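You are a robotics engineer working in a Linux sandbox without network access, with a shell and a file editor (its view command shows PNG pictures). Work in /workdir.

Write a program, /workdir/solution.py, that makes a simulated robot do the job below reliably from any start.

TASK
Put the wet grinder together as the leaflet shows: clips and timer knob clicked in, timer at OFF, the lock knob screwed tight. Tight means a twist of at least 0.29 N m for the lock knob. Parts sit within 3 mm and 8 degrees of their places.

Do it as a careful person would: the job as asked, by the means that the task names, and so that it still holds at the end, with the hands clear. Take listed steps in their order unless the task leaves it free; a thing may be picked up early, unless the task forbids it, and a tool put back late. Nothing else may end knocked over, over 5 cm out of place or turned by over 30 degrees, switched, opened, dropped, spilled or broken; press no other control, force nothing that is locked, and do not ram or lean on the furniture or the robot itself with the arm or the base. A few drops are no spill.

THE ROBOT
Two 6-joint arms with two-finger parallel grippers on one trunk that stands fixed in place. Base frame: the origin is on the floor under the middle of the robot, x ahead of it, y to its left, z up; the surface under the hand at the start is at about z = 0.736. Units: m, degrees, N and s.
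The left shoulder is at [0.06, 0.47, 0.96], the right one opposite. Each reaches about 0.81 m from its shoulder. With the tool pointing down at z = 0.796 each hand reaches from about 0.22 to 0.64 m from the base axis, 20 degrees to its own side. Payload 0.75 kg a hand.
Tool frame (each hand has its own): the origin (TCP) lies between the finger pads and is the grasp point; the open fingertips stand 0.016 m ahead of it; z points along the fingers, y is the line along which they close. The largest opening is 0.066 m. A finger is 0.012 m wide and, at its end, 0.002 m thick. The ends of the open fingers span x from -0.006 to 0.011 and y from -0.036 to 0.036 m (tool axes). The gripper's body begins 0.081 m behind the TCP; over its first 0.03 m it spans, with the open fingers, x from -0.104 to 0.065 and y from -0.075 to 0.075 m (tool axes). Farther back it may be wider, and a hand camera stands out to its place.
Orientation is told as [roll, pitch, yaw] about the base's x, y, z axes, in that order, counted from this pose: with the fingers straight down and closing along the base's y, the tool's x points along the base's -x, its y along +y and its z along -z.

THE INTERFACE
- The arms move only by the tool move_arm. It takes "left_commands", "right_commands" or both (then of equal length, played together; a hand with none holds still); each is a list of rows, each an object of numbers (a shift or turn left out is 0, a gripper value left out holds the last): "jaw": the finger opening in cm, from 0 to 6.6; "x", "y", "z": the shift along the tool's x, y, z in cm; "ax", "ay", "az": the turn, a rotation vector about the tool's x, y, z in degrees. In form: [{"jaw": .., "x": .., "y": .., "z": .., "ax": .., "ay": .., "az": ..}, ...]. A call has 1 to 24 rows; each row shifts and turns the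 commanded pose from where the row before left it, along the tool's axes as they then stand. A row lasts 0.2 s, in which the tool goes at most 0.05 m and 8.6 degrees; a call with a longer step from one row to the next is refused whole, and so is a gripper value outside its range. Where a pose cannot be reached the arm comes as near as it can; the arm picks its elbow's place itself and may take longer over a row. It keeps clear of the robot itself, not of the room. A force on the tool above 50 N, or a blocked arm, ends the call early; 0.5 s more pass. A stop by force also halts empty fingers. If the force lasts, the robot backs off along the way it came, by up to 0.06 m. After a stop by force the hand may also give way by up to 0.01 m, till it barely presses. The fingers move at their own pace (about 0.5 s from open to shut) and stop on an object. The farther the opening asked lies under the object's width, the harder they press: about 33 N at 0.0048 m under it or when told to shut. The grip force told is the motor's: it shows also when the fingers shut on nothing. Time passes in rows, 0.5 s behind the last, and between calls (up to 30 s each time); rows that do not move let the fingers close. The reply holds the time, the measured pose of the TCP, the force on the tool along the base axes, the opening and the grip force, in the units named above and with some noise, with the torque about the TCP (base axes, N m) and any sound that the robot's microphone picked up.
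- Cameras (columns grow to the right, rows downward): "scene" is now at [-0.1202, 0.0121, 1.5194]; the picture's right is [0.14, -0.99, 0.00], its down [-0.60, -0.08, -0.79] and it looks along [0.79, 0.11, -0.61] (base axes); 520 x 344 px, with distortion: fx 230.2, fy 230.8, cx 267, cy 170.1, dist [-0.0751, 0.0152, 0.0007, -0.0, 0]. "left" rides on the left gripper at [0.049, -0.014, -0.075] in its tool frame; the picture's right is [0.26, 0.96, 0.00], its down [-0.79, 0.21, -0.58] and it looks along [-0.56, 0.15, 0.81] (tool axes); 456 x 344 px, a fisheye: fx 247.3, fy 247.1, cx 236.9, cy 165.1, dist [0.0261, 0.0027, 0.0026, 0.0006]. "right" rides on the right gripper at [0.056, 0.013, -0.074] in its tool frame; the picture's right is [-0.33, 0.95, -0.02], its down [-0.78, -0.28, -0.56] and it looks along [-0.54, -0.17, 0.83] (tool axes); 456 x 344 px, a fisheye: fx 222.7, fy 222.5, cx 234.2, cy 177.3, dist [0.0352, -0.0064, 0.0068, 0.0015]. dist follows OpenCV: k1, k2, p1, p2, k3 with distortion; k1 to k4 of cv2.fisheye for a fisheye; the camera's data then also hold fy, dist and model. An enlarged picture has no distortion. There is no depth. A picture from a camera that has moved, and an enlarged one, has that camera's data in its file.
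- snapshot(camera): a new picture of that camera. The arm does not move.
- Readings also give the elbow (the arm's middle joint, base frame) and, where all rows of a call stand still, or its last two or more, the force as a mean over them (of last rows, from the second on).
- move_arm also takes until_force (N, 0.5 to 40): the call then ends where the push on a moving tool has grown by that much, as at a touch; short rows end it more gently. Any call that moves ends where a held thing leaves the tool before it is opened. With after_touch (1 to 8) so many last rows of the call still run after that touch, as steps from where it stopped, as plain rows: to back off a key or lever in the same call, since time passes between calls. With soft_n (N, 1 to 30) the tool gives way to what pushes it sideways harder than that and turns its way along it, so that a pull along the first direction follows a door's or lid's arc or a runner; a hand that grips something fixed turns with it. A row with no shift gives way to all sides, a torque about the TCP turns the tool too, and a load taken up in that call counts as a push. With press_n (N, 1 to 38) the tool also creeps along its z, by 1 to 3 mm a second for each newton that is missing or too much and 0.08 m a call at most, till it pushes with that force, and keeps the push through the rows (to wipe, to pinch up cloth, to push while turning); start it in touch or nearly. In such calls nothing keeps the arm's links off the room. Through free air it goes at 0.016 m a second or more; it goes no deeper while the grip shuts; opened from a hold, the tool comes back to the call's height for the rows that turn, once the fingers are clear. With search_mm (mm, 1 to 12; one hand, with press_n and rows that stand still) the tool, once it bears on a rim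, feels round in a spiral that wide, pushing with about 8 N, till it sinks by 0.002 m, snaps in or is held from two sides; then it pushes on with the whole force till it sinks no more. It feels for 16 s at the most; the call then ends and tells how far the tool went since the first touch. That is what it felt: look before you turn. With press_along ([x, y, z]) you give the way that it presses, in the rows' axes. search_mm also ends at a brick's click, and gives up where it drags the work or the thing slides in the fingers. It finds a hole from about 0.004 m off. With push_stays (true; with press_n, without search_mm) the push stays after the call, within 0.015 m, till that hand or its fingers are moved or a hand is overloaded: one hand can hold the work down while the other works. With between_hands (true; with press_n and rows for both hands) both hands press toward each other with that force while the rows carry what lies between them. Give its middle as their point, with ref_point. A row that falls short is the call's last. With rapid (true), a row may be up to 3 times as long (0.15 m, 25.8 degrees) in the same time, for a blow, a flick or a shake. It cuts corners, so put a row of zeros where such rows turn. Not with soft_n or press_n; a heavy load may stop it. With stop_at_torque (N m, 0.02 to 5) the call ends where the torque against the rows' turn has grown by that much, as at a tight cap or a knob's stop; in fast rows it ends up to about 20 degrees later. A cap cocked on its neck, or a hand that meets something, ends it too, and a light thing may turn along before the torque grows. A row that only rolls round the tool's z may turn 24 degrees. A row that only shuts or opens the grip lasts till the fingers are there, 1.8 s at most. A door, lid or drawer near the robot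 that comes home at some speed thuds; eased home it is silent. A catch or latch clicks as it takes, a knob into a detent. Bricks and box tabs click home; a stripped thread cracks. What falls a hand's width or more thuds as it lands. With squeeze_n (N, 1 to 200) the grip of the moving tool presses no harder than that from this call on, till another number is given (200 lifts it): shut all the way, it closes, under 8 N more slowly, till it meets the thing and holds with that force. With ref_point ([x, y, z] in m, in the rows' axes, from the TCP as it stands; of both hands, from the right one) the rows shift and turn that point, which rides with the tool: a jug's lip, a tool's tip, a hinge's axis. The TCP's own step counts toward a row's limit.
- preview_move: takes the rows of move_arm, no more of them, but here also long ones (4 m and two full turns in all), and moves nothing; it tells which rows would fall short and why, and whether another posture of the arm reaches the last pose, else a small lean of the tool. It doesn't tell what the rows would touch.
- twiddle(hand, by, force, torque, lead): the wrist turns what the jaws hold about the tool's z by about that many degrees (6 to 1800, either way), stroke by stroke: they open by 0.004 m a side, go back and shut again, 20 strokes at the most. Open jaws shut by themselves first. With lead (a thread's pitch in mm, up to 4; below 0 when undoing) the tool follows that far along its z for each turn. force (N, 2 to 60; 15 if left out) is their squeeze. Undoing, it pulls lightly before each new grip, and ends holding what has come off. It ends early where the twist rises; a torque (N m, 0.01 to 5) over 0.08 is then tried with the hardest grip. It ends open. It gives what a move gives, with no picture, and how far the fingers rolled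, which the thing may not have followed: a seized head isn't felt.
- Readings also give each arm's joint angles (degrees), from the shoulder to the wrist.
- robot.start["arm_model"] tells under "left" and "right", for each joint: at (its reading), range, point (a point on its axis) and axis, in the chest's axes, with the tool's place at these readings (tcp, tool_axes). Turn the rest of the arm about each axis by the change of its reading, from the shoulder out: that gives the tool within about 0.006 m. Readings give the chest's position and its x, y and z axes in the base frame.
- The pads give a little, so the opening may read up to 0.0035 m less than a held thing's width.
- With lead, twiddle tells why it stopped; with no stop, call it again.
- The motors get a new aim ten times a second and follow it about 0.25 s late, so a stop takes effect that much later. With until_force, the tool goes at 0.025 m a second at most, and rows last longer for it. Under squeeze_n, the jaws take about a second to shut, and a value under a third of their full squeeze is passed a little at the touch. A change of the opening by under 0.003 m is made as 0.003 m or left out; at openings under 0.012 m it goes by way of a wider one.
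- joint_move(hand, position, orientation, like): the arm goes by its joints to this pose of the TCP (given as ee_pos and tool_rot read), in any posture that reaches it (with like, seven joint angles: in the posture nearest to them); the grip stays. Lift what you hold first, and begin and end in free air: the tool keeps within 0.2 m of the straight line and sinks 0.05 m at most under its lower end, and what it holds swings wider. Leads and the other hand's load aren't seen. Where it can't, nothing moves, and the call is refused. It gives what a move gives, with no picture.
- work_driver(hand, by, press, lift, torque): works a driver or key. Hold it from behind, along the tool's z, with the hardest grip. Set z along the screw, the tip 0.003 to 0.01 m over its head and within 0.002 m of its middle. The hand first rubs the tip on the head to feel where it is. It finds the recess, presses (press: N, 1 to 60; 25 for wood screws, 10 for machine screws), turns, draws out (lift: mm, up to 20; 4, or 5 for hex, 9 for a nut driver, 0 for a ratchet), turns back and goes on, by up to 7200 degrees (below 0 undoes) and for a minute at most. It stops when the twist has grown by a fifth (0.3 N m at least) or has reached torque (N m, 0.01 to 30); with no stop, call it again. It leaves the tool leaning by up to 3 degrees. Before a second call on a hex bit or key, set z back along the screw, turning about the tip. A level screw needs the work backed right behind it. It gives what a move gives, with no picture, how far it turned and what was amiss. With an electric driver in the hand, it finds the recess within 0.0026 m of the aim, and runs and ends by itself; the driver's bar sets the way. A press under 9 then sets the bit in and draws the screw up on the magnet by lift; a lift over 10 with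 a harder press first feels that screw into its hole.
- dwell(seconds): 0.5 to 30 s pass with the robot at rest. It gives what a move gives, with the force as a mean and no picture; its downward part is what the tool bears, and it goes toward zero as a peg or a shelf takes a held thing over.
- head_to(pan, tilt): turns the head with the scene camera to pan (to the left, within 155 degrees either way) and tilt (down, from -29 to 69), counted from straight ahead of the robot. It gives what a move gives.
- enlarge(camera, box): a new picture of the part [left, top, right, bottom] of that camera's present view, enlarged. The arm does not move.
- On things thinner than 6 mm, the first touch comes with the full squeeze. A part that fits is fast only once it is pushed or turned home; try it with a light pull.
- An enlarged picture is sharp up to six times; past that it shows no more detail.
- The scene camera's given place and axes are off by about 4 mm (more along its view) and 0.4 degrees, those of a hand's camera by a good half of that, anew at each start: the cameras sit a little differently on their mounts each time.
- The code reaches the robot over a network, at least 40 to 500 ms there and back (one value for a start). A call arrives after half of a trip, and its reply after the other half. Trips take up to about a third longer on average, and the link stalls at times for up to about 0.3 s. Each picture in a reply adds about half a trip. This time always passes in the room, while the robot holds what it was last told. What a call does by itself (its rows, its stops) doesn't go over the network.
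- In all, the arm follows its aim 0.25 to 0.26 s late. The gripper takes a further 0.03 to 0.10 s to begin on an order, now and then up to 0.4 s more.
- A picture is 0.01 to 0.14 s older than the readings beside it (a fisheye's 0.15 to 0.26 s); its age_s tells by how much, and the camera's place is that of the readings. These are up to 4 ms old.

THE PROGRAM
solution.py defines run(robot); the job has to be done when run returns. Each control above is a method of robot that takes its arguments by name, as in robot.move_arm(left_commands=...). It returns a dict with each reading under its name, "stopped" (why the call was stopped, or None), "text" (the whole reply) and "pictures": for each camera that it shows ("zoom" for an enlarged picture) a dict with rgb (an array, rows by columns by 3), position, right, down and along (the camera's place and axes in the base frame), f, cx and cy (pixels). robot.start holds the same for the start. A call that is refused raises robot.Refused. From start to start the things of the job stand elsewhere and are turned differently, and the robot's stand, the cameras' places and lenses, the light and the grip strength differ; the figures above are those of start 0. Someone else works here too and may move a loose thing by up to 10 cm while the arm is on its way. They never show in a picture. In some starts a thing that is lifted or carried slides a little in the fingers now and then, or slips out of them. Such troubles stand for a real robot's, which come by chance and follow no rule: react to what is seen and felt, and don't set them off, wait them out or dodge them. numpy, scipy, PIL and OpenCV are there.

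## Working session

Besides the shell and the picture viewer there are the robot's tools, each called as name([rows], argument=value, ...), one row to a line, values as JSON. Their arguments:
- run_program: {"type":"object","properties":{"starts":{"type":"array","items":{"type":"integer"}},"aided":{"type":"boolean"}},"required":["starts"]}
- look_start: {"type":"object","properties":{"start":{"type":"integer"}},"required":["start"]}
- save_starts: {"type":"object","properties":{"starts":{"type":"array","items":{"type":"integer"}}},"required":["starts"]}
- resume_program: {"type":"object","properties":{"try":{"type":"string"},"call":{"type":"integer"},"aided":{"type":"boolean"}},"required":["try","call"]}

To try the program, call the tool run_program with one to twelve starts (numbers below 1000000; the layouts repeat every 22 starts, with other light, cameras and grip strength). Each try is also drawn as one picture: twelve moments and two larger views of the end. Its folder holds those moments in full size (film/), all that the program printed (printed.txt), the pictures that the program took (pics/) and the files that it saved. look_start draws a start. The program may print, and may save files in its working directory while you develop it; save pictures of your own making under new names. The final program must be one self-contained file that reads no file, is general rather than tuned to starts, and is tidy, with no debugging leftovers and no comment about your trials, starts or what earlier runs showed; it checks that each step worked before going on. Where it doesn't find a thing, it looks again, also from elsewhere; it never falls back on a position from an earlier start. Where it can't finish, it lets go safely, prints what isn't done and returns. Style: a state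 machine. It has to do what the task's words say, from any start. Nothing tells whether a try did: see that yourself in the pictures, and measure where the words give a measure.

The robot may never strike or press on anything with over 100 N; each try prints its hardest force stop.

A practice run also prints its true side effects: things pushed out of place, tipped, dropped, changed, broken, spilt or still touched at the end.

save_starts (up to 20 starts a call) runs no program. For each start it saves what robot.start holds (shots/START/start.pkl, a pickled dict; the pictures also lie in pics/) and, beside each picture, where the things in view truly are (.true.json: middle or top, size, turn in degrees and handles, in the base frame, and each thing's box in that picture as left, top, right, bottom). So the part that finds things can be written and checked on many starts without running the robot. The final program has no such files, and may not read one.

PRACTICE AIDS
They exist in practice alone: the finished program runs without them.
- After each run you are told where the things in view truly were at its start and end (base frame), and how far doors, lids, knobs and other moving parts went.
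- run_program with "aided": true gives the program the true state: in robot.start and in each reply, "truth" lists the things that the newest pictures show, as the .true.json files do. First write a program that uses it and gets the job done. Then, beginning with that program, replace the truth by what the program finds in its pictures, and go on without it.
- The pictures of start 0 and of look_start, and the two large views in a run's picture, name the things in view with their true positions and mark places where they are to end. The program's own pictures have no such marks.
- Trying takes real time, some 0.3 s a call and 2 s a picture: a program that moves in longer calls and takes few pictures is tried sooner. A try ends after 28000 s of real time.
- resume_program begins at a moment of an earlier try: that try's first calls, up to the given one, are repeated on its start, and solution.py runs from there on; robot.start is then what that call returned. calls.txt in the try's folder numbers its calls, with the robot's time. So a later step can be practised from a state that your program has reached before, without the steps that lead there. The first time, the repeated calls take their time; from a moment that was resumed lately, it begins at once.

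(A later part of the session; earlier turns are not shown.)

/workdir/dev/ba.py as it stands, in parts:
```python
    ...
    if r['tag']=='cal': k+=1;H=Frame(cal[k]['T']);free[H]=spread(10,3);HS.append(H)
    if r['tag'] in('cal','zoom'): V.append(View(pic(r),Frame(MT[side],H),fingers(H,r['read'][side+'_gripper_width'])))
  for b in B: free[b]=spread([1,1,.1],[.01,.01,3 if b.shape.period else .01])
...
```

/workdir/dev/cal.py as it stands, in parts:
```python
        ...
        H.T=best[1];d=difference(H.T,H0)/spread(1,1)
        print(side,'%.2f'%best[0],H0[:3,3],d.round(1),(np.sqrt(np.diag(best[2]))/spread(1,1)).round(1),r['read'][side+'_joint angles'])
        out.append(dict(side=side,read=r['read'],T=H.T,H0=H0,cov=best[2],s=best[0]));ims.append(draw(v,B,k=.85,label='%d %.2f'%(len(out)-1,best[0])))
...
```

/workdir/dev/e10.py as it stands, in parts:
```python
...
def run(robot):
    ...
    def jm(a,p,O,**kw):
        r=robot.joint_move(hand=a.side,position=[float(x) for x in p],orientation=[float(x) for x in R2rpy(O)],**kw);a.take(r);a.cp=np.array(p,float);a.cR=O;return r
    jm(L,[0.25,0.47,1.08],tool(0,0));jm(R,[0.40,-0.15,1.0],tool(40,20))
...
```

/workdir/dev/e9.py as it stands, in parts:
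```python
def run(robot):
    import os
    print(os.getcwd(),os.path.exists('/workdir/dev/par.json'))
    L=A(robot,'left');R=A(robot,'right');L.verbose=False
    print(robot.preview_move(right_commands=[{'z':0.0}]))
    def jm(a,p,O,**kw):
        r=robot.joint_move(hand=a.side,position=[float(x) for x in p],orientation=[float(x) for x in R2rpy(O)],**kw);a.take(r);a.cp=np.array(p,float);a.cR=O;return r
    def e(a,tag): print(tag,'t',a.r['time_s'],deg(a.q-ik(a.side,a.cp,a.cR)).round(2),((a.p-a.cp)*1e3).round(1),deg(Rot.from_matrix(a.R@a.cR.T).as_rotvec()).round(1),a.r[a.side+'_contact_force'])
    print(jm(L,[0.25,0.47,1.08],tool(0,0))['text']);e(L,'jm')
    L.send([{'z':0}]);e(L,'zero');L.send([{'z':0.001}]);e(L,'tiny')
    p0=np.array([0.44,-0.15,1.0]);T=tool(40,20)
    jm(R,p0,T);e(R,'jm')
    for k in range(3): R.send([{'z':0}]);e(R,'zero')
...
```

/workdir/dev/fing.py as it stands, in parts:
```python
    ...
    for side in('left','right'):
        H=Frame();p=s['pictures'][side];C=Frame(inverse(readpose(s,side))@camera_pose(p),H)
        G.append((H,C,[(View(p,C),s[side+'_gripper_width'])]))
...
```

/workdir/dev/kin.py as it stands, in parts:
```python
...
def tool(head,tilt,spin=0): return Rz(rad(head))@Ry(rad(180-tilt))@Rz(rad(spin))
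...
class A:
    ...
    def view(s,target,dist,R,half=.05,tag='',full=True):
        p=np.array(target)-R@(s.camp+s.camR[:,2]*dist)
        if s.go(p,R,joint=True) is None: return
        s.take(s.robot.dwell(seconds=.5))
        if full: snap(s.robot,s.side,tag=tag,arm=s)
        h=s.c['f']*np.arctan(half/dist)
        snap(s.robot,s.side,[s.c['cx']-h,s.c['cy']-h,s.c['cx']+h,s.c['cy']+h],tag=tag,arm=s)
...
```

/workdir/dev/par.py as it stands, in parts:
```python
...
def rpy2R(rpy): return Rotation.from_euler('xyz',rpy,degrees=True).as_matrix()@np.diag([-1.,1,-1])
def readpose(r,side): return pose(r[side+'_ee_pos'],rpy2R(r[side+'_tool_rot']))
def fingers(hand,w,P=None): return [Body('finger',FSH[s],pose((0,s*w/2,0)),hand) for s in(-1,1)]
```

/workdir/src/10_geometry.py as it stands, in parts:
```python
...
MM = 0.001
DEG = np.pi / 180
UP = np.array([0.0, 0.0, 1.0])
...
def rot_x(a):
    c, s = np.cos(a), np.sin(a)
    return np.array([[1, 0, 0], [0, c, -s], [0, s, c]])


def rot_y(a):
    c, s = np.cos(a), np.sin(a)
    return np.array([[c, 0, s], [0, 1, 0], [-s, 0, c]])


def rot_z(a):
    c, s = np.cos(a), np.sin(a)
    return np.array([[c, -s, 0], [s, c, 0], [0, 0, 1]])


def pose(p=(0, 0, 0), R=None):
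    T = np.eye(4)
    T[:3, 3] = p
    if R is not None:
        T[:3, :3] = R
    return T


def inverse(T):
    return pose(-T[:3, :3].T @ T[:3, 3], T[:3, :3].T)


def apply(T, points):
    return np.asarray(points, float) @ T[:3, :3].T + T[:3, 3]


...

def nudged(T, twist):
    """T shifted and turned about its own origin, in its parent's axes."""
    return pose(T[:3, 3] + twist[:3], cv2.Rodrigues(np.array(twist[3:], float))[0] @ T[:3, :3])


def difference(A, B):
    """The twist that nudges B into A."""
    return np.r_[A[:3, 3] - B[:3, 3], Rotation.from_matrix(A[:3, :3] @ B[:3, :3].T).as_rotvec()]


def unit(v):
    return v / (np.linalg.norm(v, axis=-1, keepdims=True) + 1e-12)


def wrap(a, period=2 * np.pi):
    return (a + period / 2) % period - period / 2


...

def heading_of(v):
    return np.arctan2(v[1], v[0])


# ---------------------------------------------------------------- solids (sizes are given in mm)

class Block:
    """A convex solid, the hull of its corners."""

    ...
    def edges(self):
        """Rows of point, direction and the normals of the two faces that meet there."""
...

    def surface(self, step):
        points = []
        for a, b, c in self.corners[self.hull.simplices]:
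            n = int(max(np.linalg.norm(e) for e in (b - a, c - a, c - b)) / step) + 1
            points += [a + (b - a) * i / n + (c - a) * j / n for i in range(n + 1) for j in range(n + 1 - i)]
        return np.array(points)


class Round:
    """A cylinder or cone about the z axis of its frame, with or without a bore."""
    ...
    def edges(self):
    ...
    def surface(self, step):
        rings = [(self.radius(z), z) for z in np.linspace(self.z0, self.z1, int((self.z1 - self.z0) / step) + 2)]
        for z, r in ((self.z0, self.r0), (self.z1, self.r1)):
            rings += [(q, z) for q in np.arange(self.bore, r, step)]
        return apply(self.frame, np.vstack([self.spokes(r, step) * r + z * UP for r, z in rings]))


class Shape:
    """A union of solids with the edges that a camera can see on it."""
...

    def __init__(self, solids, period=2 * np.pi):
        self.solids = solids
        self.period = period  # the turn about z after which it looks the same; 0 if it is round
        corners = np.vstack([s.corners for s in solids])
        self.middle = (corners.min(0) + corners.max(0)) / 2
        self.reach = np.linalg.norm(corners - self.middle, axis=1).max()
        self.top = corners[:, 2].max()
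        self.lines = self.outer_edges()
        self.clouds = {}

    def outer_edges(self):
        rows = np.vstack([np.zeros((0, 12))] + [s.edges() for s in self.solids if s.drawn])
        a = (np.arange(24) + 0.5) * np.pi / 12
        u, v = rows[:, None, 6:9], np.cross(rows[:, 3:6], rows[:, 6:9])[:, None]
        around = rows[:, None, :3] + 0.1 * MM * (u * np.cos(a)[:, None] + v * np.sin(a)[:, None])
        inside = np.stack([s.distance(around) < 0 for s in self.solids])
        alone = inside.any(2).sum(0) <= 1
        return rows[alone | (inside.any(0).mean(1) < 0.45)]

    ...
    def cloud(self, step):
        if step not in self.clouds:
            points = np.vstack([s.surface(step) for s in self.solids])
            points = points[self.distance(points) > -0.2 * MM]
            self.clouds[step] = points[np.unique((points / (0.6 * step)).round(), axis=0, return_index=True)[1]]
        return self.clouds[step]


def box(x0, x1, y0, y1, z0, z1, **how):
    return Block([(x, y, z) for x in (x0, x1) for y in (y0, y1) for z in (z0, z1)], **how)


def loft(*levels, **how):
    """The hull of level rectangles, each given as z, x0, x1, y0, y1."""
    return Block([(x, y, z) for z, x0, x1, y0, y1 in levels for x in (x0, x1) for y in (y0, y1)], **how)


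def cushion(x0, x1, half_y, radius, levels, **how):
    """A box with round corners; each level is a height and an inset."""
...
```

View /tmp/a.png

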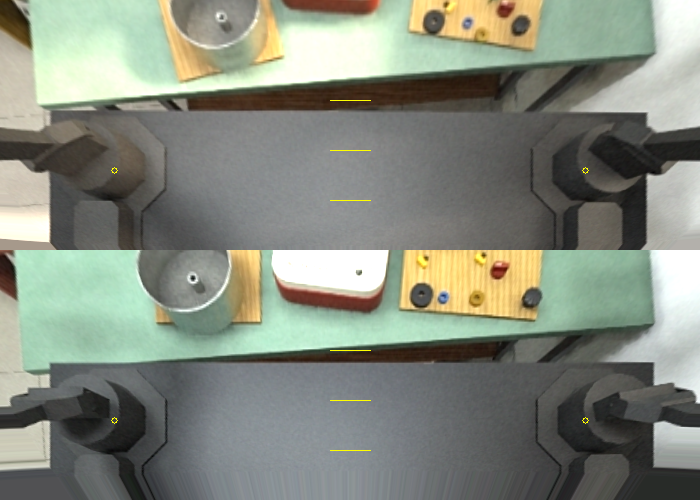

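```bash
cd /workdir && python - <<'E'
s=open('src/10_geometry.py').read()
s=s.replace('''def nudged(T, twist):''','''def about(point, R):
    """The turn R about a point."""
    return pose(point - R @ point, R)


def nudged(T, twist):''')
s=s.replace('''def heading_of(v):
    return np.arctan2(v[1], v[0])
''','''def heading_of(v):
    return np.arctan2(v[1], v[0])


def spread(shift, turn):
    """Standard deviations of a pose from mm and degrees, each one number or three."""
    return np.r_[np.broadcast_to(shift, 3) * MM, np.broadcast_to(turn, 3) * DEG]
''')
s=s.replace('''        corners = np.vstack([s.corners for s in solids])
        self.middle = (corners.min(0) + corners.max(0)) / 2
        self.reach = np.linalg.norm(corners - self.middle, axis=1).max()
        self.top = corners[:, 2].max()
''','''        corners = np.vstack([s.corners for s in solids])
        self.middle = (corners.min(0) + corners.max(0)) / 2
        self.half = corners.max(0) - self.middle
        self.reach = np.linalg.norm(corners - self.middle, axis=1).max()
        self.top = corners[:, 2].max()
''')
s=s.replace('''    def __init__(self, solids, period=2 * np.pi):
        self.solids = solids
        self.period = period  # the turn about z after which it looks the same; 0 if it is round
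''','''    def __init__(self, *solids):
        self.solids = solids
''')
s=s.replace('''        rows = np.vstack([np.zeros((0, 12))] + [s.edges() for s in self.solids if s.drawn])
''','''        rows = np.vstack([np.zeros((0, 12))] + [s.edges() for s in self.solids if s.drawn])
''')
s=s.replace('''    def surface(self, step):
        points = []
        for a, b, c''','''    def surface(self, step):
        points = list(self.corners)
        for a, b, c''')
s=s.replace("(points / (0.6 * step)).round()","(points / step).round()")
open('src/10_geometry.py','w').write(s)
E
cat > src/20_models.py <<'E'


# ---------------------------------------------------------------- the gripper

FINGERTIP = np.array([2.3, 0, 17.1]) * MM
WIDEST = 66 * MM

FINGERS = {s: Shape(loft((17.1, -2.6, 7.2, s * 0.2, s * 1.4), (-35, -21.2, 17.3, s * 5.5, s * 24.7)),
                    loft((-35, -21.2, 17.3, s * 5.5, s * 24.7), (-62, -31, 20, s * 6.5, s * 24.7),
                         (-78, -31, 20, s * 6.5, s * 24.7), drawn=False),
                    Round(6.2, 24.7, 22, at=(12.9, 0, -62.7), axes=rot_x(-s * np.pi / 2), drawn=False))
           for s in (-1, 1)}


def palm_shape(camera):
    """The gripper behind its fingers, with the hand camera that stands out to the given place."""
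    x, y, z = camera / MM
    return Shape(*[box(*sides, drawn=False) for sides in (
        (-24, 24, -76, 76, -108, -80), (-34, 30, -30, 30, -160, -108), (-108, -24, -26, 26, -135, -86),
        (-40, 40, -45, 45, -240, -160), (24, x + 12, y - 12, y + 12, z - 24, z + 8))])


DECK = Shape(box(-300, 185, -620, 620, 400, 845, drawn=False))


# ---------------------------------------------------------------- the grinder

BASE_TOP, SHAFT_TIP, BOARD = 85.1, 216.0, 10.0
STUB = (-120.6, -63.5, BASE_TOP)
ACROSS = rot_y(np.pi / 2)


def base_shape():
    return Shape(cushion(-155.3, 112.3, 117.5, 41, [(60.8, 0), (81.3, 0), (83.2, 0.5), (84.6, 1.9), (BASE_TOP, 3.8)]),
                 cushion(-157.7, 114.7, 120, 43.5, [(0, 0), (57, 0)], drawn=False),
                 Round(BASE_TOP, 202.4, 5.6), Round(202.4, 205, 5.6, 3.5), Round(205, SHAFT_TIP - 1.2, 3.5),
                 Round(SHAFT_TIP - 1.2, SHAFT_TIP, 3.5, 2.5),
                 Round(0, 0.5, 7.3, at=STUB), Round(0.5, 8.3, 2.7, at=STUB), Round(8.3, 9.3, 2.7, 1.7, at=STUB))


def drum_shape():
    return Shape(Round(0, 9, 93.7, bore=6.8), Round(9, 86, 93.7, bore=90.9), Round(86, 88, 95.7, bore=90.9),
                 Round(9, 46, 11.9, bore=6.8))


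def cradle_shape():
    solids = [box(-14.5, 14.5, -14.5, 14.5, 38, 43.5), Round(43.5, 63, 12.6, bore=6.2)]
    for s in (-1, 1):
        y = s * 45.2
        solids += [box(-76, 76, s * 30.2, s * 35.2, 0, 6.9), box(-11.6, 11.6, s * 35.2, s * 55.8, 0, 6.9),
                   loft((6.9, -5.8, 5.8, y - 3.9, y + 3.9), (30.6, -5.8, 5.8, y - 3.9, y + 3.9),
                        (32.3, -5.1, 5.1, y - 3.1, y + 3.1))]
        for x0, x1, top in ((s * 70.3, s * 76, 37.8), (s * 14.5, s * 20.2, 43.5)):
            prong = [(5.4, 6.9), (5.4, top - 4), (6.6, top), (13.5, top), (18.9, 6.9)]
            solids += [box(x0, x1, -30.2, 30.2, 0, 6.9), box(x0, x1, -5.4, 5.4, 6.9, 12.8)]
            solids += [Block([(x, t * y, z) for x in (x0, x1) for y, z in prong]) for t in (-1, 1)]
    return Shape(*solids)


def stone_shape():
    return Shape(Round(-19.8, 19.8, 27.9, axes=ACROSS), Round(-22.1, -19.8, 25.6, 27.9, axes=ACROSS),
                 Round(19.8, 22.1, 27.9, 25.6, axes=ACROSS), Round(-30, 30, 4.8, axes=ACROSS))


def clip_shape():
    return Shape(box(-4.4, 4.4, -12.2, 12.2, 11.6, 22.7),
                 loft((0, -2.4, 2.4, -4.1, 4.1), (1.5, -2.4, 2.4, -5, 5), (11.6, -2.4, 2.4, -5, 5)))


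def wiper_shape():
    return Shape(box(-8.1, -4.1, -10, 10, 0, 42.1), box(4.1, 8.1, -10, 10, 0, 42.1),
                 box(-4.1, 4.1, -10, -6.1, 0, 42.1), box(-4.1, 4.1, 6.1, 10, 0, 42.1),
                 box(8.1, 42, -1.7, 1.7, 0, 33.9), box(8.1, 24, -7.5, 7.5, 0, 2.5))


def lock_shape():
    return Shape(Round(0, 14.7, 10.7), Round(14.7, 26.2, 19.6), Round(26.2, 28, 19.6, 13.8))


def cover_shape():
    return Shape(Round(0, 6.5, 89, bore=86, drawn=False), Round(6.5, 9, 96.2, bore=23.4), Round(9, 25, 26.5, bore=23.4))


def timer_shape():
    return Shape(Round(0, 10.4, 16.8), box(-15.4, 15.4, -5.3, 5.3, 10.4, 24.2), box(2.7, 13.5, -1.3, 1.3, 24.2, 24.4))


def ring_shape(radius, height):
    return Shape(Round(0, height, radius, bore=6.5))


class Hold:
    """The pose of a hand on a part: the fingers close on a point and lean about the line along which they close."""

    def __init__(self, point, width, lean, across=0, depth=5.5, cost=0.0):
        R = rot_z(across * DEG) @ rot_y(np.pi - lean * DEG)
        beyond = max(3.0, depth - 4 * abs(np.sin(lean * DEG))) * MM
        self.point, self.width = np.array(point) * MM, width * MM
        self.T = pose(self.point + R @ (beyond * UP - FINGERTIP), R)
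        self.cost = cost + (lean / 40) ** 2


def holds(point, width, lean, step=5, **how):
    return [Hold(point, width, a, **how) for a in np.arange(-lean, lean + 1, step)]


def turns(count, about_axis=rot_z):
    return [pose(R=about_axis(2 * np.pi * k / count)) for k in range(count)]


def place(x, y, z, yaw=0):
    return pose(np.array([x, y, z]) * MM, rot_z(yaw * DEG))


class Kind:
    """What is known of a kind of part before it is seen.

    alike: turns that leave it unchanged; rests: its other ways of lying; on, seats: where it belongs;
    entry: the height (mm) over its seat at which it first meets what takes it; mass: in kg.
    """

    def __init__(self, name, shape, colour, alike, grips=(), on=None, seats=(), entry=0.0, rests=(), mass=0.02):
        self.name, self.shape, self.colour, self.alike = name, shape, colour, np.array(alike)
        self.holds, self.on, self.seats, self.entry, self.mass = list(grips), on, seats, entry * MM, mass
        self.rests = [np.eye(3)] + list(rests)


def ring(name, colour, radius, height, level, grip, rests=()):
    return Kind(name, ring_shape(radius, height), colour, turns(36) + [about(height / 2 * MM * UP, rot_x(np.pi)) @ T for T in turns(36)],
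                holds((0, 0, grip), 2 * radius, 60 if not rests else 90), "base", [place(0, 0, level)],
                SHAFT_TIP - level, rests)


def catalogue():
    """The kinds of parts in the order of the leaflet."""
    sideways = [rot_x(np.pi / 2), rot_x(-np.pi / 2)]
    return [
        Kind("base", base_shape(), "white", turns(1), holds((0, 0, BASE_TOP + 16), 11.2, 75)),
        ring("coupling", "dark", 25.6, 11.4, BASE_TOP, 8.0),
        Kind("drum", drum_shape(), "grey", turns(36), holds((0, 0, 38), 23.8, 40, depth=9), "base",
             [place(0, 0, 96.6)], SHAFT_TIP - 96.6, mass=0.5),
        ring("collar", "blue", 11.5, 9.2, 142.4, 7.3),
        Kind("cradle", cradle_shape(), "white", turns(2),
             [h for a in range(0, 180, 10) for h in holds((0, 0, 55), 25.2, 50, across=a, depth=7)], "base",
             [place(0, 0, 113, 90)], SHAFT_TIP - 151, mass=0.1),
        Kind("stone", stone_shape(), "grey", [a @ b for a in turns(2) for b in turns(36, rot_x)],
             holds((0, 0, 0), 55.8, 45, 3, depth=7), "cradle", [place(45.3, 0, 18), place(-45.3, 0, 18, 180)], 54,
             mass=0.25),
        Kind("clip", clip_shape(), "yellow", turns(2), holds((0, 0, 18.5), 24.6, 132, 4, depth=4.5), "cradle",
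             [place(73.2, 0, 26.2), place(-73.2, 0, 26.2, 180)], 12, [ACROSS, rot_x(np.pi)]),
        Kind("wiper", wiper_shape(), "green", turns(1),
             [h for a in (0, 180) for h in holds((0, 0, 34), 20, 50, across=a, depth=9)], "cradle",
             [place(0, 45.2, 6.9, 90), place(0, -45.2, 6.9, -90)], 26, sideways + [rot_y(-np.pi / 2)]),
        ring("sleeve", "grey", 10.5, 19.5, 176, 12, [ACROSS]),
        ring("washer", "yellow", 16.2, 8.5, 195.4, 7.2),
        Kind("lock knob", lock_shape(), "dark", turns(36), holds((0, 0, 20), 39.2, 45, depth=7), "base",
             [place(0, 0, 204)], SHAFT_TIP - 204),
        Kind("cover", cover_shape(), "white", turns(36), holds((0, 0, 18.5), 53, 50, depth=7), "base",
             [place(0, 0, 178.2)], 48, mass=0.1),
        Kind("timer knob", timer_shape(), "red", turns(1),
             [h for a in (0, 180) for h in holds((0, 0, 19), 10.6, 60, across=a)]
             + [h for a in (90, 270) for h in holds((0, 0, 19), 31, 60, across=a, cost=0.5)], "base",
             [place(STUB[0], STUB[1], BASE_TOP + 0.5)], 9),
    ]
E
cat > src/30_vision.py <<'E'


# ---------------------------------------------------------------- frames, pictures and the belief about them

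class Frame:
    """A pose in its parent frame, or in the world if it has none."""
    size = 6

    def __init__(self, T=None, parent=None):
        self.T = np.eye(4) if T is None else T
        self.parent = parent

    @property
    def world(self):
        return self.T if self.parent is None else self.parent.world @ self.T

    @property
    def at(self):
        return self.world[:3, 3]

    def chain(self):
        return [self] + (self.parent.chain() if self.parent else [])

    def seen_from(self, other):
        return inverse(other.world) @ self.world

    def basis(self):
        """The twists that the frame's unknowns give it."""
        return np.eye(6)

    def nudge(self, change):
        self.T = nudged(self.T, change)


class Body(Frame):
    def __init__(self, shape, T=None, parent=None):
        super().__init__(T, parent)
        self.shape, self.scale = shape, 1.0

    def point(self, local):
        return apply(self.world, np.asarray(local) * self.scale)

    def local(self, points):
        return apply(inverse(self.world), points) / self.scale

    def sized(self, T):
        """Poses from the catalogue, at this body's size."""
        T = np.array(T)
        T[..., :3, 3] *= self.scale
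        return T

    @property
    def middle(self):
        return self.point(self.shape.middle)

    def distance(self, points, limit):
        """Signed distances of points from the body, up to a limit."""
        local = self.local(points)
        near = (np.abs(local - self.shape.middle) < self.shape.half + limit).all(-1)
        distance = np.full(near.shape, limit)
        if near.any():
            distance[near] = np.minimum(self.shape.distance(local[near]) * self.scale, limit)
        return distance

    def hides(self, points, eye):
        return self.shape.hides(self.local(points), self.local(eye))


class Part(Body):
    def __init__(self, kind):
        super().__init__(kind.shape)
        self.kind, self.name = kind, kind.name
        self.found = False
        self.seat = None

    def cloud(self):
        return self.shape.cloud(float(np.clip(self.shape.reach / 14, 2 * MM, 12 * MM))) * self.scale

    def resting(self, spot, R):
        """Its pose when it lies, turned by R, with its middle over a spot of the ground."""
        p = spot - R @ self.shape.middle * self.scale
        p[2] = spot[2] - (self.cloud() @ R[2]).min()
        return pose(p, R)


def camera_pose(picture):
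    u, _, vt = np.linalg.svd(np.array([picture["right"], picture["down"], picture["along"]]).T)
    return pose(picture["position"], u @ vt)


def doubled(normals):
    x, y = normals[..., 0], normals[..., 1]
    return np.stack([x * x - y * y, 2 * x * y], -1)


def sample(image, uv):
    flat = np.asarray(uv, np.float32).reshape(-1, 2)
    grid = np.resize(flat, (len(flat) // 512 + 1, 512, 2))
    values = cv2.remap(image, grid, None, cv2.INTER_LINEAR, borderMode=cv2.BORDER_REPLICATE)
    return values.reshape(-1, *image.shape[2:])[:len(flat)].reshape(uv.shape[:-1] + image.shape[2:])


class View:
    """A picture with its lens and the frame of its camera."""

    def __init__(self, picture, camera):
        self.camera = camera
        self.rgb = cv2.GaussianBlur(np.asarray(picture["rgb"], np.float32), (0, 0), 0.8)
        self.size = np.array(self.rgb.shape[1::-1])
        self.focus = np.array([picture["f"], picture.get("fy", picture["f"])])
        self.centre = np.array([picture["cx"], picture["cy"]]) - 0.5
        self.lens, self.dist = picture.get("model"), picture.get("dist")
        tone = np.log(self.rgb + 25)
        self.tone = tone + 0.7 * (tone - tone.mean(2, keepdims=True))
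        self.fields = {}

    def pixels(self, seen):
        """Picture positions of points that are given in the camera's axes."""
        if self.lens == "fisheye":
            r = np.hypot(seen[..., :1], seen[..., 1:2]) + 1e-12
            a = np.minimum(np.arctan2(r, seen[..., 2:]), 1.5)
            flat = seen[..., :2] * (a / r * np.polyval(np.r_[self.dist[::-1], 1], a * a))
        else:
            flat = seen[..., :2] / np.maximum(seen[..., 2:], 1e-3)
            if self.lens:
                k1, k2, p1, p2, k3 = self.dist
                x, y = flat[..., 0], flat[..., 1]
                rr = x * x + y * y
                gain = 1 + rr * (k1 + rr * (k2 + rr * k3))
                flat = np.stack([x * gain + 2 * p1 * x * y + p2 * (rr + 2 * x * x),
                                 y * gain + 2 * p2 * x * y + p1 * (rr + 2 * y * y)], -1)
        return flat * self.focus + self.centre

    def project(self, points):
        return self.pixels(apply(inverse(self.camera.world), points))

    def shows(self, uv, margin=3):
        inside = ((uv > margin) & (uv < self.size - 1 - margin)).all(-1)
        if self.lens == "fisheye":
            inside &= (((uv - self.centre) / self.focus) ** 2).sum(-1) < 1.04
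        return inside

    def pixel_size(self, point):
        return np.linalg.norm(point - self.camera.at) / self.focus[0]

    def field(self, blur):
        """Edge directions as doubled angles, with a length near 1 on clear edges."""
        if blur not in self.fields:
            gx, gy = (cv2.Scharr(self.tone, -1, *d) / 32 for d in ((1, 0), (0, 1)))
            xx, yy, xy = (gx * gx).sum(2), (gy * gy).sum(2), (gx * gy).sum(2)
            field = np.dstack([xx - yy, 2 * xy]) / (xx + yy + 0.04 ** 2)[..., None]
            self.fields[blur] = cv2.GaussianBlur(field, (0, 0), blur) if blur else field
        return self.fields[blur]

    def unhidden(self, points, bodies):
        keep, eye = self.shows(self.project(points)), self.camera.at
        for body in bodies:
            if keep.any():
                keep[keep] = ~body.hides(points[keep], eye)
        return keep

    def outline(self, body, others=(), gap=3.0):
        """The body's visible edge points (own axes), their picture positions and their normals there."""
        every = max(1, round(gap * self.pixel_size(body.middle) / Shape.SPACING))
        points, along, lifted = body.shape.outline(body.local(self.camera.at), every)
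        keep = self.unhidden(body.point(lifted), [other for other in others if other is not body])
        points, along = points[keep], along[keep]
        uv = self.project(body.point(points))
        run = unit(self.project(body.point(points + 0.1 * MM * along)) - uv)
        return points, uv, run[:, ::-1] * [1, -1]

    def agreement(self, uv, normals, blur=0):
        return (sample(self.field(blur), uv) * doubled(normals)).sum(-1)

    def best_shift(self, uv, normals, span, blur):
        """The shift in pixels at which an outline fits best, and its score there."""
        corner = np.floor(uv.min(0)).astype(int)
        cell = np.round(uv - corner).astype(int)
        w, h = cell.max(0) + 1
        stamp = np.zeros((h, w, 2), np.float32)
        np.add.at(stamp, (cell[:, 1], cell[:, 0]), doubled(normals) / (len(uv) + 10))
        move = np.float32([[1, 0, span - corner[0]], [0, 1, span - corner[1]]])
        area = cv2.warpAffine(self.field(blur), move, (w + 2 * span, h + 2 * span), flags=cv2.INTER_NEAREST)
        _, score, _, spot = cv2.minMaxLoc(cv2.matchTemplate(area, stamp, cv2.TM_CCORR))
        return np.array(spot) - span, score

    def crossings(self, uv, normals, span):
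        """Offsets and weights of the three clearest edges along each normal."""
        steps = np.arange(-span - 1.5, span + 1.6, 0.5)
        line = uv[:, None] + steps[:, None] * normals[:, None]
        side = (normals[:, ::-1] * [1, -1])[:, None]
        tone = sum(sample(self.tone, line + k * side) for k in (-1.3, 0, 1.3)) / 3
        slope = np.linalg.norm(tone[:, 2:] - tone[:, :-2], axis=2)
        a, b, c = slope[:, :-2], slope[:, 1:-1], slope[:, 2:]
        offset = steps[2:-2] + 0.25 * (a - c) / np.minimum(a - 2 * b + c, -1e-9)
        aligned = self.agreement(line[:, 2:-2], normals[:, None])
        weight = np.where((b >= a) & (b > c) & (aligned > 0.1), aligned * b / (b + 0.05), 0)
        best = np.argsort(-weight, axis=1)[:, :3]
        return np.take_along_axis(offset, best, 1), np.take_along_axis(weight, best, 1)


class Match:
    """The edges that a picture shows within a span (pixels) of a body's outline."""

    def __init__(self, view, body, others, span):
        self.view, self.body, self.span = view, body, span
        self.points, self.uv, self.normals = view.outline(body, others)
        self.count = len(self.points)
        self.offsets, self.weights = view.crossings(self.uv, self.normals, np.ceil(span))
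        self.score = view.agreement(self.uv, self.normals).sum() / (self.count + 1)

    def gaps(self):
        """How far each point now lies from its likeliest edge, and the weight of that measurement."""
        moved = self.view.project(self.body.point(self.points)) - self.uv
        gaps = self.offsets - (moved * self.normals).sum(1)[:, None]
        trust = self.weights / (1 + (gaps / (0.6 * self.span)) ** 2) ** 2
        pick = np.arange(self.count), trust.argmax(1)
        noise = np.hypot(0.5, 0.25 * MM / self.view.pixel_size(self.body.middle))
        return gaps[pick], trust[pick] / noise ** 2 / (1 + trust[pick].sum() / 30)


class Belief:
    """One Gaussian over the size of the parts and the poses of all uncertain frames."""

    def __init__(self):
        self.scale = 1.0
        self.cov = np.array([[0.025 ** 2]])
        self.slots = {}

    def remember(self):
        return self.scale, self.cov.copy(), dict(self.slots), [(f, dict(vars(f))) for f in self.slots]

    def recall(self, memory):
        self.scale, self.cov, self.slots = memory[0], memory[1].copy(), dict(memory[2])
        for frame, values in memory[3]:
            vars(frame).update(values)

    def loosen(self, frame, deviations, keep=1.0):
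        """Adds uncertainty to a frame, keeping the given share of what it had."""
        if frame not in self.slots:
            self.slots[frame] = slice(len(self.cov), len(self.cov) + frame.size)
            self.cov = np.pad(self.cov, (0, frame.size))
        slot = self.slots[frame]
        self.cov[slot] *= keep
        self.cov[:, slot] *= keep
        self.cov[slot, slot] += np.diag(deviations ** 2)

    def put(self, frame, parent, T, deviations):
        """Gives a frame a new pose in a parent, unrelated to what was believed of it."""
        frame.parent, frame.T = parent, T
        self.loosen(frame, deviations, keep=0)
        self.nudge(np.zeros(len(self.cov)))

    def hang(self, frame, parent):
        """Lets a frame ride on another parent from now on."""
        motion, axes = self.motion(frame, parent), parent.world[:3, :3].T
        change = np.eye(len(self.cov))
        change[self.slots[frame]] = np.vstack([axes @ motion[:3], axes @ motion[3:6]])
        self.cov = change @ self.cov @ change.T
        frame.T, frame.parent = frame.seen_from(parent), parent

    def nudge(self, change):
        self.scale *= np.exp(change[0])
        for frame, slot in self.slots.items():
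            frame.nudge(change[slot])
            if isinstance(frame, Part):
                frame.scale = self.scale

    def motion(self, frame, other):
        """How the unknowns shift, turn and grow a frame against another, in the world's axes."""
        motion = np.zeros((7, len(self.cov)))
        motion[6, 0] = isinstance(frame, Part)
        for sign, end in ((1, frame), (-1, other)):
            for link in end.chain():
                if link in self.slots:
                    axes = link.parent.world[:3, :3] if link.parent else np.eye(3)
                    shift, turn = axes @ link.basis().reshape(2, 3, -1)
                    shift = shift + np.cross(turn.T, frame.at - link.at).T
                    motion[:6, self.slots[link]] += sign * np.vstack([shift, turn])
        return motion

    def deviations(self, frame, other):
        motion = self.motion(frame, other)[:6]
        return np.sqrt(np.abs(np.diag(motion @ self.cov @ motion.T)))

    @staticmethod
    def flow(view, body, points, normals):
        """How far edge points move along their normals as the body shifts, turns and grows."""
        world = body.point(points)
        uv = view.project(world + 1e-5 * np.eye(4, 3)[:, None])
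        pull = ((uv[:3] - uv[3]) * normals).sum(2).T / 1e-5
        return np.c_[pull, np.cross(world - body.at, pull), (pull * (world - body.at)).sum(1)]

    def sweep(self, view, bodies, others):
        """Tries the three most uncertain ways in which the outlines can move; gives the best change."""
        outlines = [(body, *view.outline(body, others)) for body in bodies]
        flow = np.vstack([self.flow(view, body, p, n) @ self.motion(body, view.camera) for body, p, _, n in outlines])
        if len(flow) < 8:
            return np.zeros(len(self.cov))
        some = slice(None, None, len(flow) // 220 + 1)
        flow = flow[some] / np.sqrt(len(flow[some]))
        variances, modes = np.linalg.eigh(flow @ self.cov @ flow.T)
        sigmas = np.sqrt(np.abs(variances[-3:])) + 1e-6
        ways = self.cov @ flow.T @ modes[:, -3:] / sigmas ** 2
        step = max(1.5, np.prod(5 * sigmas + 2) ** (1 / 3) / 22)
        grid = np.stack(np.meshgrid(*[step * np.arange(-n, n + 1) for n in (2.7 * sigmas / step).round()]), -1).reshape(-1, 3)
        points, drift = [], []
        for body, p, _, _ in outlines:
            twist, arm = (self.motion(body, view.camera) @ ways).T, (body.point(p) - body.at)[:, None]
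            points.append(body.point(p))
            drift.append(twist[:, :3] + np.cross(twist[:, 3:6], arm) + twist[:, 6:] * arm)
        uv = view.project(np.vstack(points)[some] + np.einsum("gk,nkd->gnd", grid, np.vstack(drift)[some]))
        normals = np.vstack([o[3] for o in outlines])[some]
        score = (view.agreement(uv, normals, round(step)) * view.shows(uv)).mean(1)
        return ways @ grid[np.argmax(score * np.exp(-0.015 * ((grid / sigmas) ** 2).sum(1)))]

    def fit(self, pairs, others, spans, start=None):
        """Updates the belief until, for each pair of view and body, the outline lies on the picture's edges."""
        state = np.zeros(len(self.cov)) if start is None else start
        self.nudge(state)
        for span in spans:
            matches = [Match(view, body, others, span) for view, body in pairs]
            used = [(m, self.motion(m.body, m.view.camera), self.flow(m.view, m.body, m.points, m.normals))
                    for m in matches if m.count > 3]
            for _ in range(3):
                information, pull = np.zeros_like(self.cov), np.zeros_like(state)
                for match, motion, flow in used:
                    gaps, weights = match.gaps()
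                    information += motion.T @ ((flow.T * weights) @ flow) @ motion
                    pull += (gaps * weights) @ flow @ motion
                damping = np.eye(len(state)) + self.cov @ information
                change = np.linalg.solve(damping, self.cov @ (pull + information @ state)) - state
                self.nudge(change)
                state = state + change
        cov = np.linalg.solve(damping, self.cov)
        self.cov = (cov + cov.T) / 2
        return matches

    def observe(self, view, bodies, others, lead=None):
        """Fits the bodies that show in a picture, leaving out those that are not where they were believed to be.

        The coarse search goes by the lead bodies. Gives the matches by body.
        """
        shown = [body for body in bodies if len(view.outline(body, others)[0]) >= 10]
        if not shown:
            return {}
        memory = self.remember()
        start = self.sweep(view, [body for body in lead or () if body in shown] or shown, others)
        matches = {m.body: m for m in self.fit([(view, body) for body in shown], others, (6, 4, 2.5, 2), start)}
        sound = [body for body in shown if matches[body].score > SEEN]
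        if len(sound) < len(shown):
            self.recall(memory)
            if sound:
                matches.update({m.body: m for m in self.fit([(view, b) for b in sound], others, (6, 4, 2.5, 2), start)})
        return matches


SEEN = 0.27  # the share of an outline that must lie on edges
E
cat > src/40_arm.py <<'E'


# ---------------------------------------------------------------- the arms

class Trouble(Exception):
    """A step did not work."""


UPPER_ARM = np.array([0.05955, 0, 0.3])
FOREARM, WRIST = 0.3, 0.1997
LOWEST = np.array([-150, -100, 26, -165, -100, -170]) * DEG
HIGHEST = np.array([150, 68, 150, 165, 122, 170]) * DEG
STIFFNESS = 4.6 / DEG  # N m per radian, in every joint
FINGERS_DOWN = np.diag([-1.0, 1.0, -1.0])


def tool_pose(p, heading, tilt):
    return pose(p, rot_z(heading) @ rot_y(np.pi - tilt))


def forward(q):
    """The tool's pose from the shoulder, and the twists that the joints give it."""
    waist = rot_z(q[0])
    elbow = waist @ rot_y(q[1]) @ UPPER_ARM
    forearm = waist @ rot_y(q[1] + q[2]) @ rot_z(q[3])
    wrist = elbow + FOREARM * forearm[:, 2]
    R = forearm @ rot_y(q[4]) @ rot_z(q[5])
    p = wrist + WRIST * R[:, 2]
    axes = np.array([UP, waist[:, 1], waist[:, 1], forearm[:, 2], forearm[:, 1], R[:, 2]])
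    pivots = np.array([0 * p, 0 * p, elbow, wrist, wrist, wrist])
    return pose(p, R), np.vstack([np.cross(axes, p - pivots).T, axes.T])


def backward(T, near):
    """Joint angles for any number of tool poses from the shoulder, with the wrist posture that is nearer to near."""
    x, y, z = np.moveaxis(T[..., :3, 3] - WRIST * T[..., :3, 2], -1, 0)
    upper, kink = np.linalg.norm(UPPER_ARM), np.arctan2(UPPER_ARM[0], UPPER_ARM[2])
    bend = np.arccos(np.clip((x * x + y * y + z * z - upper ** 2 - FOREARM ** 2) / (2 * upper * FOREARM), -1, 1))
    q1, q3 = np.arctan2(y, x), bend + kink
    q2 = np.arctan2(np.hypot(x, y), z) - np.arctan2(FOREARM * np.sin(bend), upper + FOREARM * np.cos(bend)) - kink
    c1, s1, c3, s3 = (f(a)[..., None] for a in (q1, q2 + q3) for f in (np.cos, np.sin))
    out, side, up = c1 * T[..., 0, :] + s1 * T[..., 1, :], c1 * T[..., 1, :] - s1 * T[..., 0, :], T[..., 2, :]
    under, along = c3 * out - s3 * up, s3 * out + c3 * up
    q4, q6 = np.arctan2(side[..., 2], under[..., 2]), np.arctan2(along[..., 1], -along[..., 0])
    q5 = np.arccos(np.clip(along[..., 2], -1, 1))
    one = np.stack([q1, q2, q3, q4, q5, q6], -1)
    other = np.stack([q1, q2, q3, wrap(q4 + np.pi), -q5, wrap(q6 + np.pi)], -1)
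    far_one, far_other = (np.abs(q - near)[..., 3:5].sum(-1, keepdims=True) for q in (one, other))
    return np.where(far_one <= far_other, one, other)


def leeway(q):
    """How far the nearest joint is from the end of its range."""
    return np.minimum(q - LOWEST, HIGHEST - q).min(-1)


def sag(q, way):
    """How far the soft joints come to rest from their aim after moving the given way."""
    weight = 6.1 * np.sin(q[1] + 11.2 * DEG) + 3.7 * np.sin(q[1] + q[2]) + 0.2
    friction = np.array([0.1, 0.7 + 0.06 * weight, 0.5, 0.15, 0.25, 0.15])
    return (np.array([0, 0.22 * weight - 0.95, 0.45, 0, 0.35, 0]) - way * friction) * DEG


def eased(count):
    """Shares of a way for so many rows, slower at both ends."""
    pace = np.minimum(np.minimum(np.arange(count), np.arange(count)[::-1]) + 1, 2.5)
    return np.cumsum(pace) / pace.sum()


class Links(Frame):
    """The arm from shoulder to tool. Its unknowns are the joints' offsets and their give under load."""
    size = 9

    def __init__(self, parent):
        super().__init__(parent=parent)
        self.errors = np.zeros(self.size)
        self.read(np.zeros(6), 0.0)

    @staticmethod
    def bending(q, load):
        """What each unknown adds to the joint angles."""
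        levers = -forward(q)[1][2]
        torque = 9.8 * load * levers + [0, 14, 11, 0, 3.5, 0] * levers - [0, 6, 4, 0, 0, 0]
        return np.c_[np.eye(6), np.diag(torque)[:, [1, 2, 4]]]

    def read(self, q, load):
        self.q, self.effect = q, self.bending(q, load)
        self.nudge(0)

    def basis(self):
        return self.twists

    def nudge(self, change):
        self.errors = self.errors + change
        self.T, twists = forward(self.q + self.effect @ self.errors)
        self.twists = twists @ self.effect


class Arm:
    """One arm: where its hand truly is, and moves that allow for its soft joints."""
    NEUTRAL = np.array([0, 0, 0, 0, 40, 0]) * DEG

    def __init__(self, robot, side, belief):
        self.robot, self.side, self.belief = robot, side, belief
        self.sign = 1 if side == "left" else -1
        self.root = pose((0.06, self.sign * 0.47, 0.96))
        self.shoulder, self.tool, self.hand, self.grip, self.camera = (Frame() for _ in range(5))
        self.links = Links(self.shoulder)
        mount = inverse(self.told_pose(robot.start)) @ camera_pose(robot.start["pictures"][side])
        belief.put(self.shoulder, None, self.root, spread(2.5, 0.2))
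        belief.loosen(self.links, np.array([1.0, 1.0, 1.0, 2.0, 2.0, 2.0, 0.1, 0.1, 0.4]) * DEG)
        belief.put(self.tool, self.links, np.eye(4), spread(1.5, (0.7, 0.7, 2.0)))
        belief.put(self.hand, self.tool, np.eye(4), spread(0.5, 0.12))
        belief.put(self.grip, self.hand, pose(FINGERTIP), spread(0, 0))
        belief.put(self.camera, self.hand, mount, spread(2.3, 0.23))
        self.fingers = [Body(FINGERS[s], parent=self.hand) for s in (-1, 1)]
        self.palm = Body(palm_shape(mount[:3, 3]), parent=self.hand)
        self.held = None
        self.aim = None  # the pose that the robot was last told, while that is known exactly
        self.bias = np.zeros((3, 6))  # what the joints sag beyond the rule, by their way: none, up, down
        self.take(robot.start)

    # readings

    def told_pose(self, reply):
        R = Rotation.from_euler("xyz", reply[self.side + "_tool_rot"], degrees=True).as_matrix()
        return pose(reply[self.side + "_ee_pos"], R @ FINGERS_DOWN)

    @property
    def load(self):
        return self.held.kind.mass if self.held else 0.0

    def take(self, reply):
        q = np.radians(reply[self.side + "_joint angles"])[[0, 1, 3, 4, 5, 6]]
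        q[[0, 3, 5]] *= -self.sign
        T, twists = forward(q)
        scaled = twists / spread(1, 1)[:, None]
        miss = difference(self.told_pose(reply), self.root @ T) / spread(1, 1)
        self.q = q + np.linalg.solve(scaled.T @ scaled + np.eye(6) / DEG ** 2, scaled.T @ miss)
        keep = np.exp(-np.abs(self.q - self.links.q).max() / (15 * DEG))
        self.links.read(self.q, self.load)
        self.hand.T = nudged(np.eye(4), keep * difference(self.hand.T, np.eye(4)))
        self.belief.loosen(self.hand, spread(0.6, 0.15) * np.sqrt(1 - keep ** 2), keep)
        self.reply, self.width = reply, reply[self.side + "_gripper_width"]
        for finger, s in zip(self.fingers, (-1, 1)):
            finger.T = pose((0, s * self.width / 2, 0))

    def joints(self, poses, near=None):
        """The joint readings at which the hand truly has these poses."""
        T = inverse(self.shoulder.T) @ poses @ inverse(self.tool.T @ self.hand.T)
        q = backward(T, self.NEUTRAL if near is None else near)
        return q - (self.links.bending(q, self.load) if q.ndim == 1 else self.links.effect) @ self.links.errors

    def pose_at(self, q):
        return self.shoulder.T @ forward(q + self.links.effect @ self.links.errors)[0] @ self.tool.T @ self.hand.T

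    # commands

    def jump(self, q):
        """Goes to a posture by a move that tells the robot its aim anew."""
        aim = self.root @ forward(q)[0]
        angles = Rotation.from_matrix(aim[:3, :3] @ FINGERS_DOWN).as_euler("xyz", degrees=True)
        like = np.degrees(np.insert(q * [-self.sign, 1, 1, -self.sign, 1, -self.sign], 2, 0))
        self.take(self.robot.joint_move(hand=self.side, position=aim[:3, 3].tolist(), orientation=angles.tolist(),
                                        like=like.tolist()))
        self.aim, self.unsure = aim, False
        self.check_stop()

    def check_stop(self):
        if self.reply["stopped"]:
            self.aim, self.unsure = self.told_pose(self.reply), True
            raise Trouble(f"the {self.side} arm was stopped: {self.reply['stopped']}")

    def rows_to(self, aim, rapid=False):
        twist = difference(aim, self.aim)
        size = max(np.linalg.norm(twist[:3]) / 0.049, np.linalg.norm(twist[3:]) / (8.5 * DEG))
        count = int(size / (3 if rapid else 1)) + 1
        rows = []
        for _ in range(count):
            step = self.aim[:3, :3].T @ twist.reshape(2, 3).T / count
            rows.append(dict(zip(("x", "y", "z", "ax", "ay", "az"), np.r_[step[:, 0] * 100, step[:, 1] / DEG].tolist())))
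            self.aim = nudged(self.aim, twist / count)
        return rows

    def send(self, rows, **how):
        self.heard = ""
        for first in range(0, len(rows), 24):
            self.take(self.robot.move_arm(**{self.side + "_commands": rows[first:first + 24]}, **how))
            self.heard += self.reply["text"]
            self.check_stop()

    def follow(self, postures, force=None, jaw=None, free=True, **how):
        """Goes through joint postures, one for each row, pushing with a force on top of carrying the load.

        Where the way was free, the miss at its end corrects later moves.
        """
        rows, last, way = [], self.q, np.zeros(6, int)
        pushes = np.broadcast_to(np.zeros(3) if force is None else force, (len(postures), 3))
        for q, push in zip(postures, pushes):
            moving = np.abs(q - last) > np.array([0.03, 0.08, 0.08, 0.15, 0.1, 0.2]) * DEG
            way, last = np.where(moving, np.sign(q - last).astype(int), way), np.where(moving, q, last)
            torque = forward(q)[1][:3].T @ (push + 9.8 * self.load * UP)
            aim = q - sag(q, way) - self.bias[way, range(6)] + torque / STIFFNESS
            rows += self.rows_to(self.root @ forward(aim)[0], how.get("rapid"))
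        if jaw is not None:
            rows[0]["jaw"] = float(np.clip(jaw * 100, 0, 6.6))
        self.send(rows, **how)
        if free:
            miss = np.clip(self.q - postures[-1], -0.6 * DEG, 0.6 * DEG)
            self.bias += 0.25 * miss * np.where(np.array([0, 1, -1])[:, None] == way, 1, 0.4)

    def line(self, goal, step=12 * MM, start=None):
        """Postures along the straight way of the hand to a pose."""
        q = self.q if start is None else start
        begin = self.pose_at(q)
        twist = difference(goal, begin)
        count = int(max(np.linalg.norm(twist[:3]) / step, np.linalg.norm(twist[3:]) / (6 * DEG)) + 1.9)
        return self.postures([nudged(begin, share * twist) for share in eased(count)], q)

    def postures(self, poses, q):
        postures = []
        for T in poses:
            q = self.joints(T, near=q)
            postures.append(q)
        return np.array(postures)

    def slide(self, goal, step=12 * MM, **how):
        self.trace(self.line(goal, step), **how)

    def trace(self, postures, **how):
        if leeway(postures).min() < -2 * DEG or np.abs(np.diff(np.vstack([self.q, postures]), axis=0)).max() > 1.5:
            raise Trouble(f"the {self.side} arm does not reach that far")
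        self.follow(postures, **how)

    def set_jaw(self, width, **how):
        self.send([{"jaw": float(np.clip(width * 100, 0, 6.6))}], **how)

    def cloud(self, width):
        """Points on the hand at an opening, and the room that each needs."""
        points = np.vstack([FINGERS[s].cloud(5 * MM) + [0, s * width / 2, 0] for s in (-1, 1)]
                           + [self.palm.shape.cloud(11 * MM)])
        return points, np.minimum(0.1 * (FINGERTIP[2] - points[:, 2]), 6 * MM)
E
```

```text
(no output)
```

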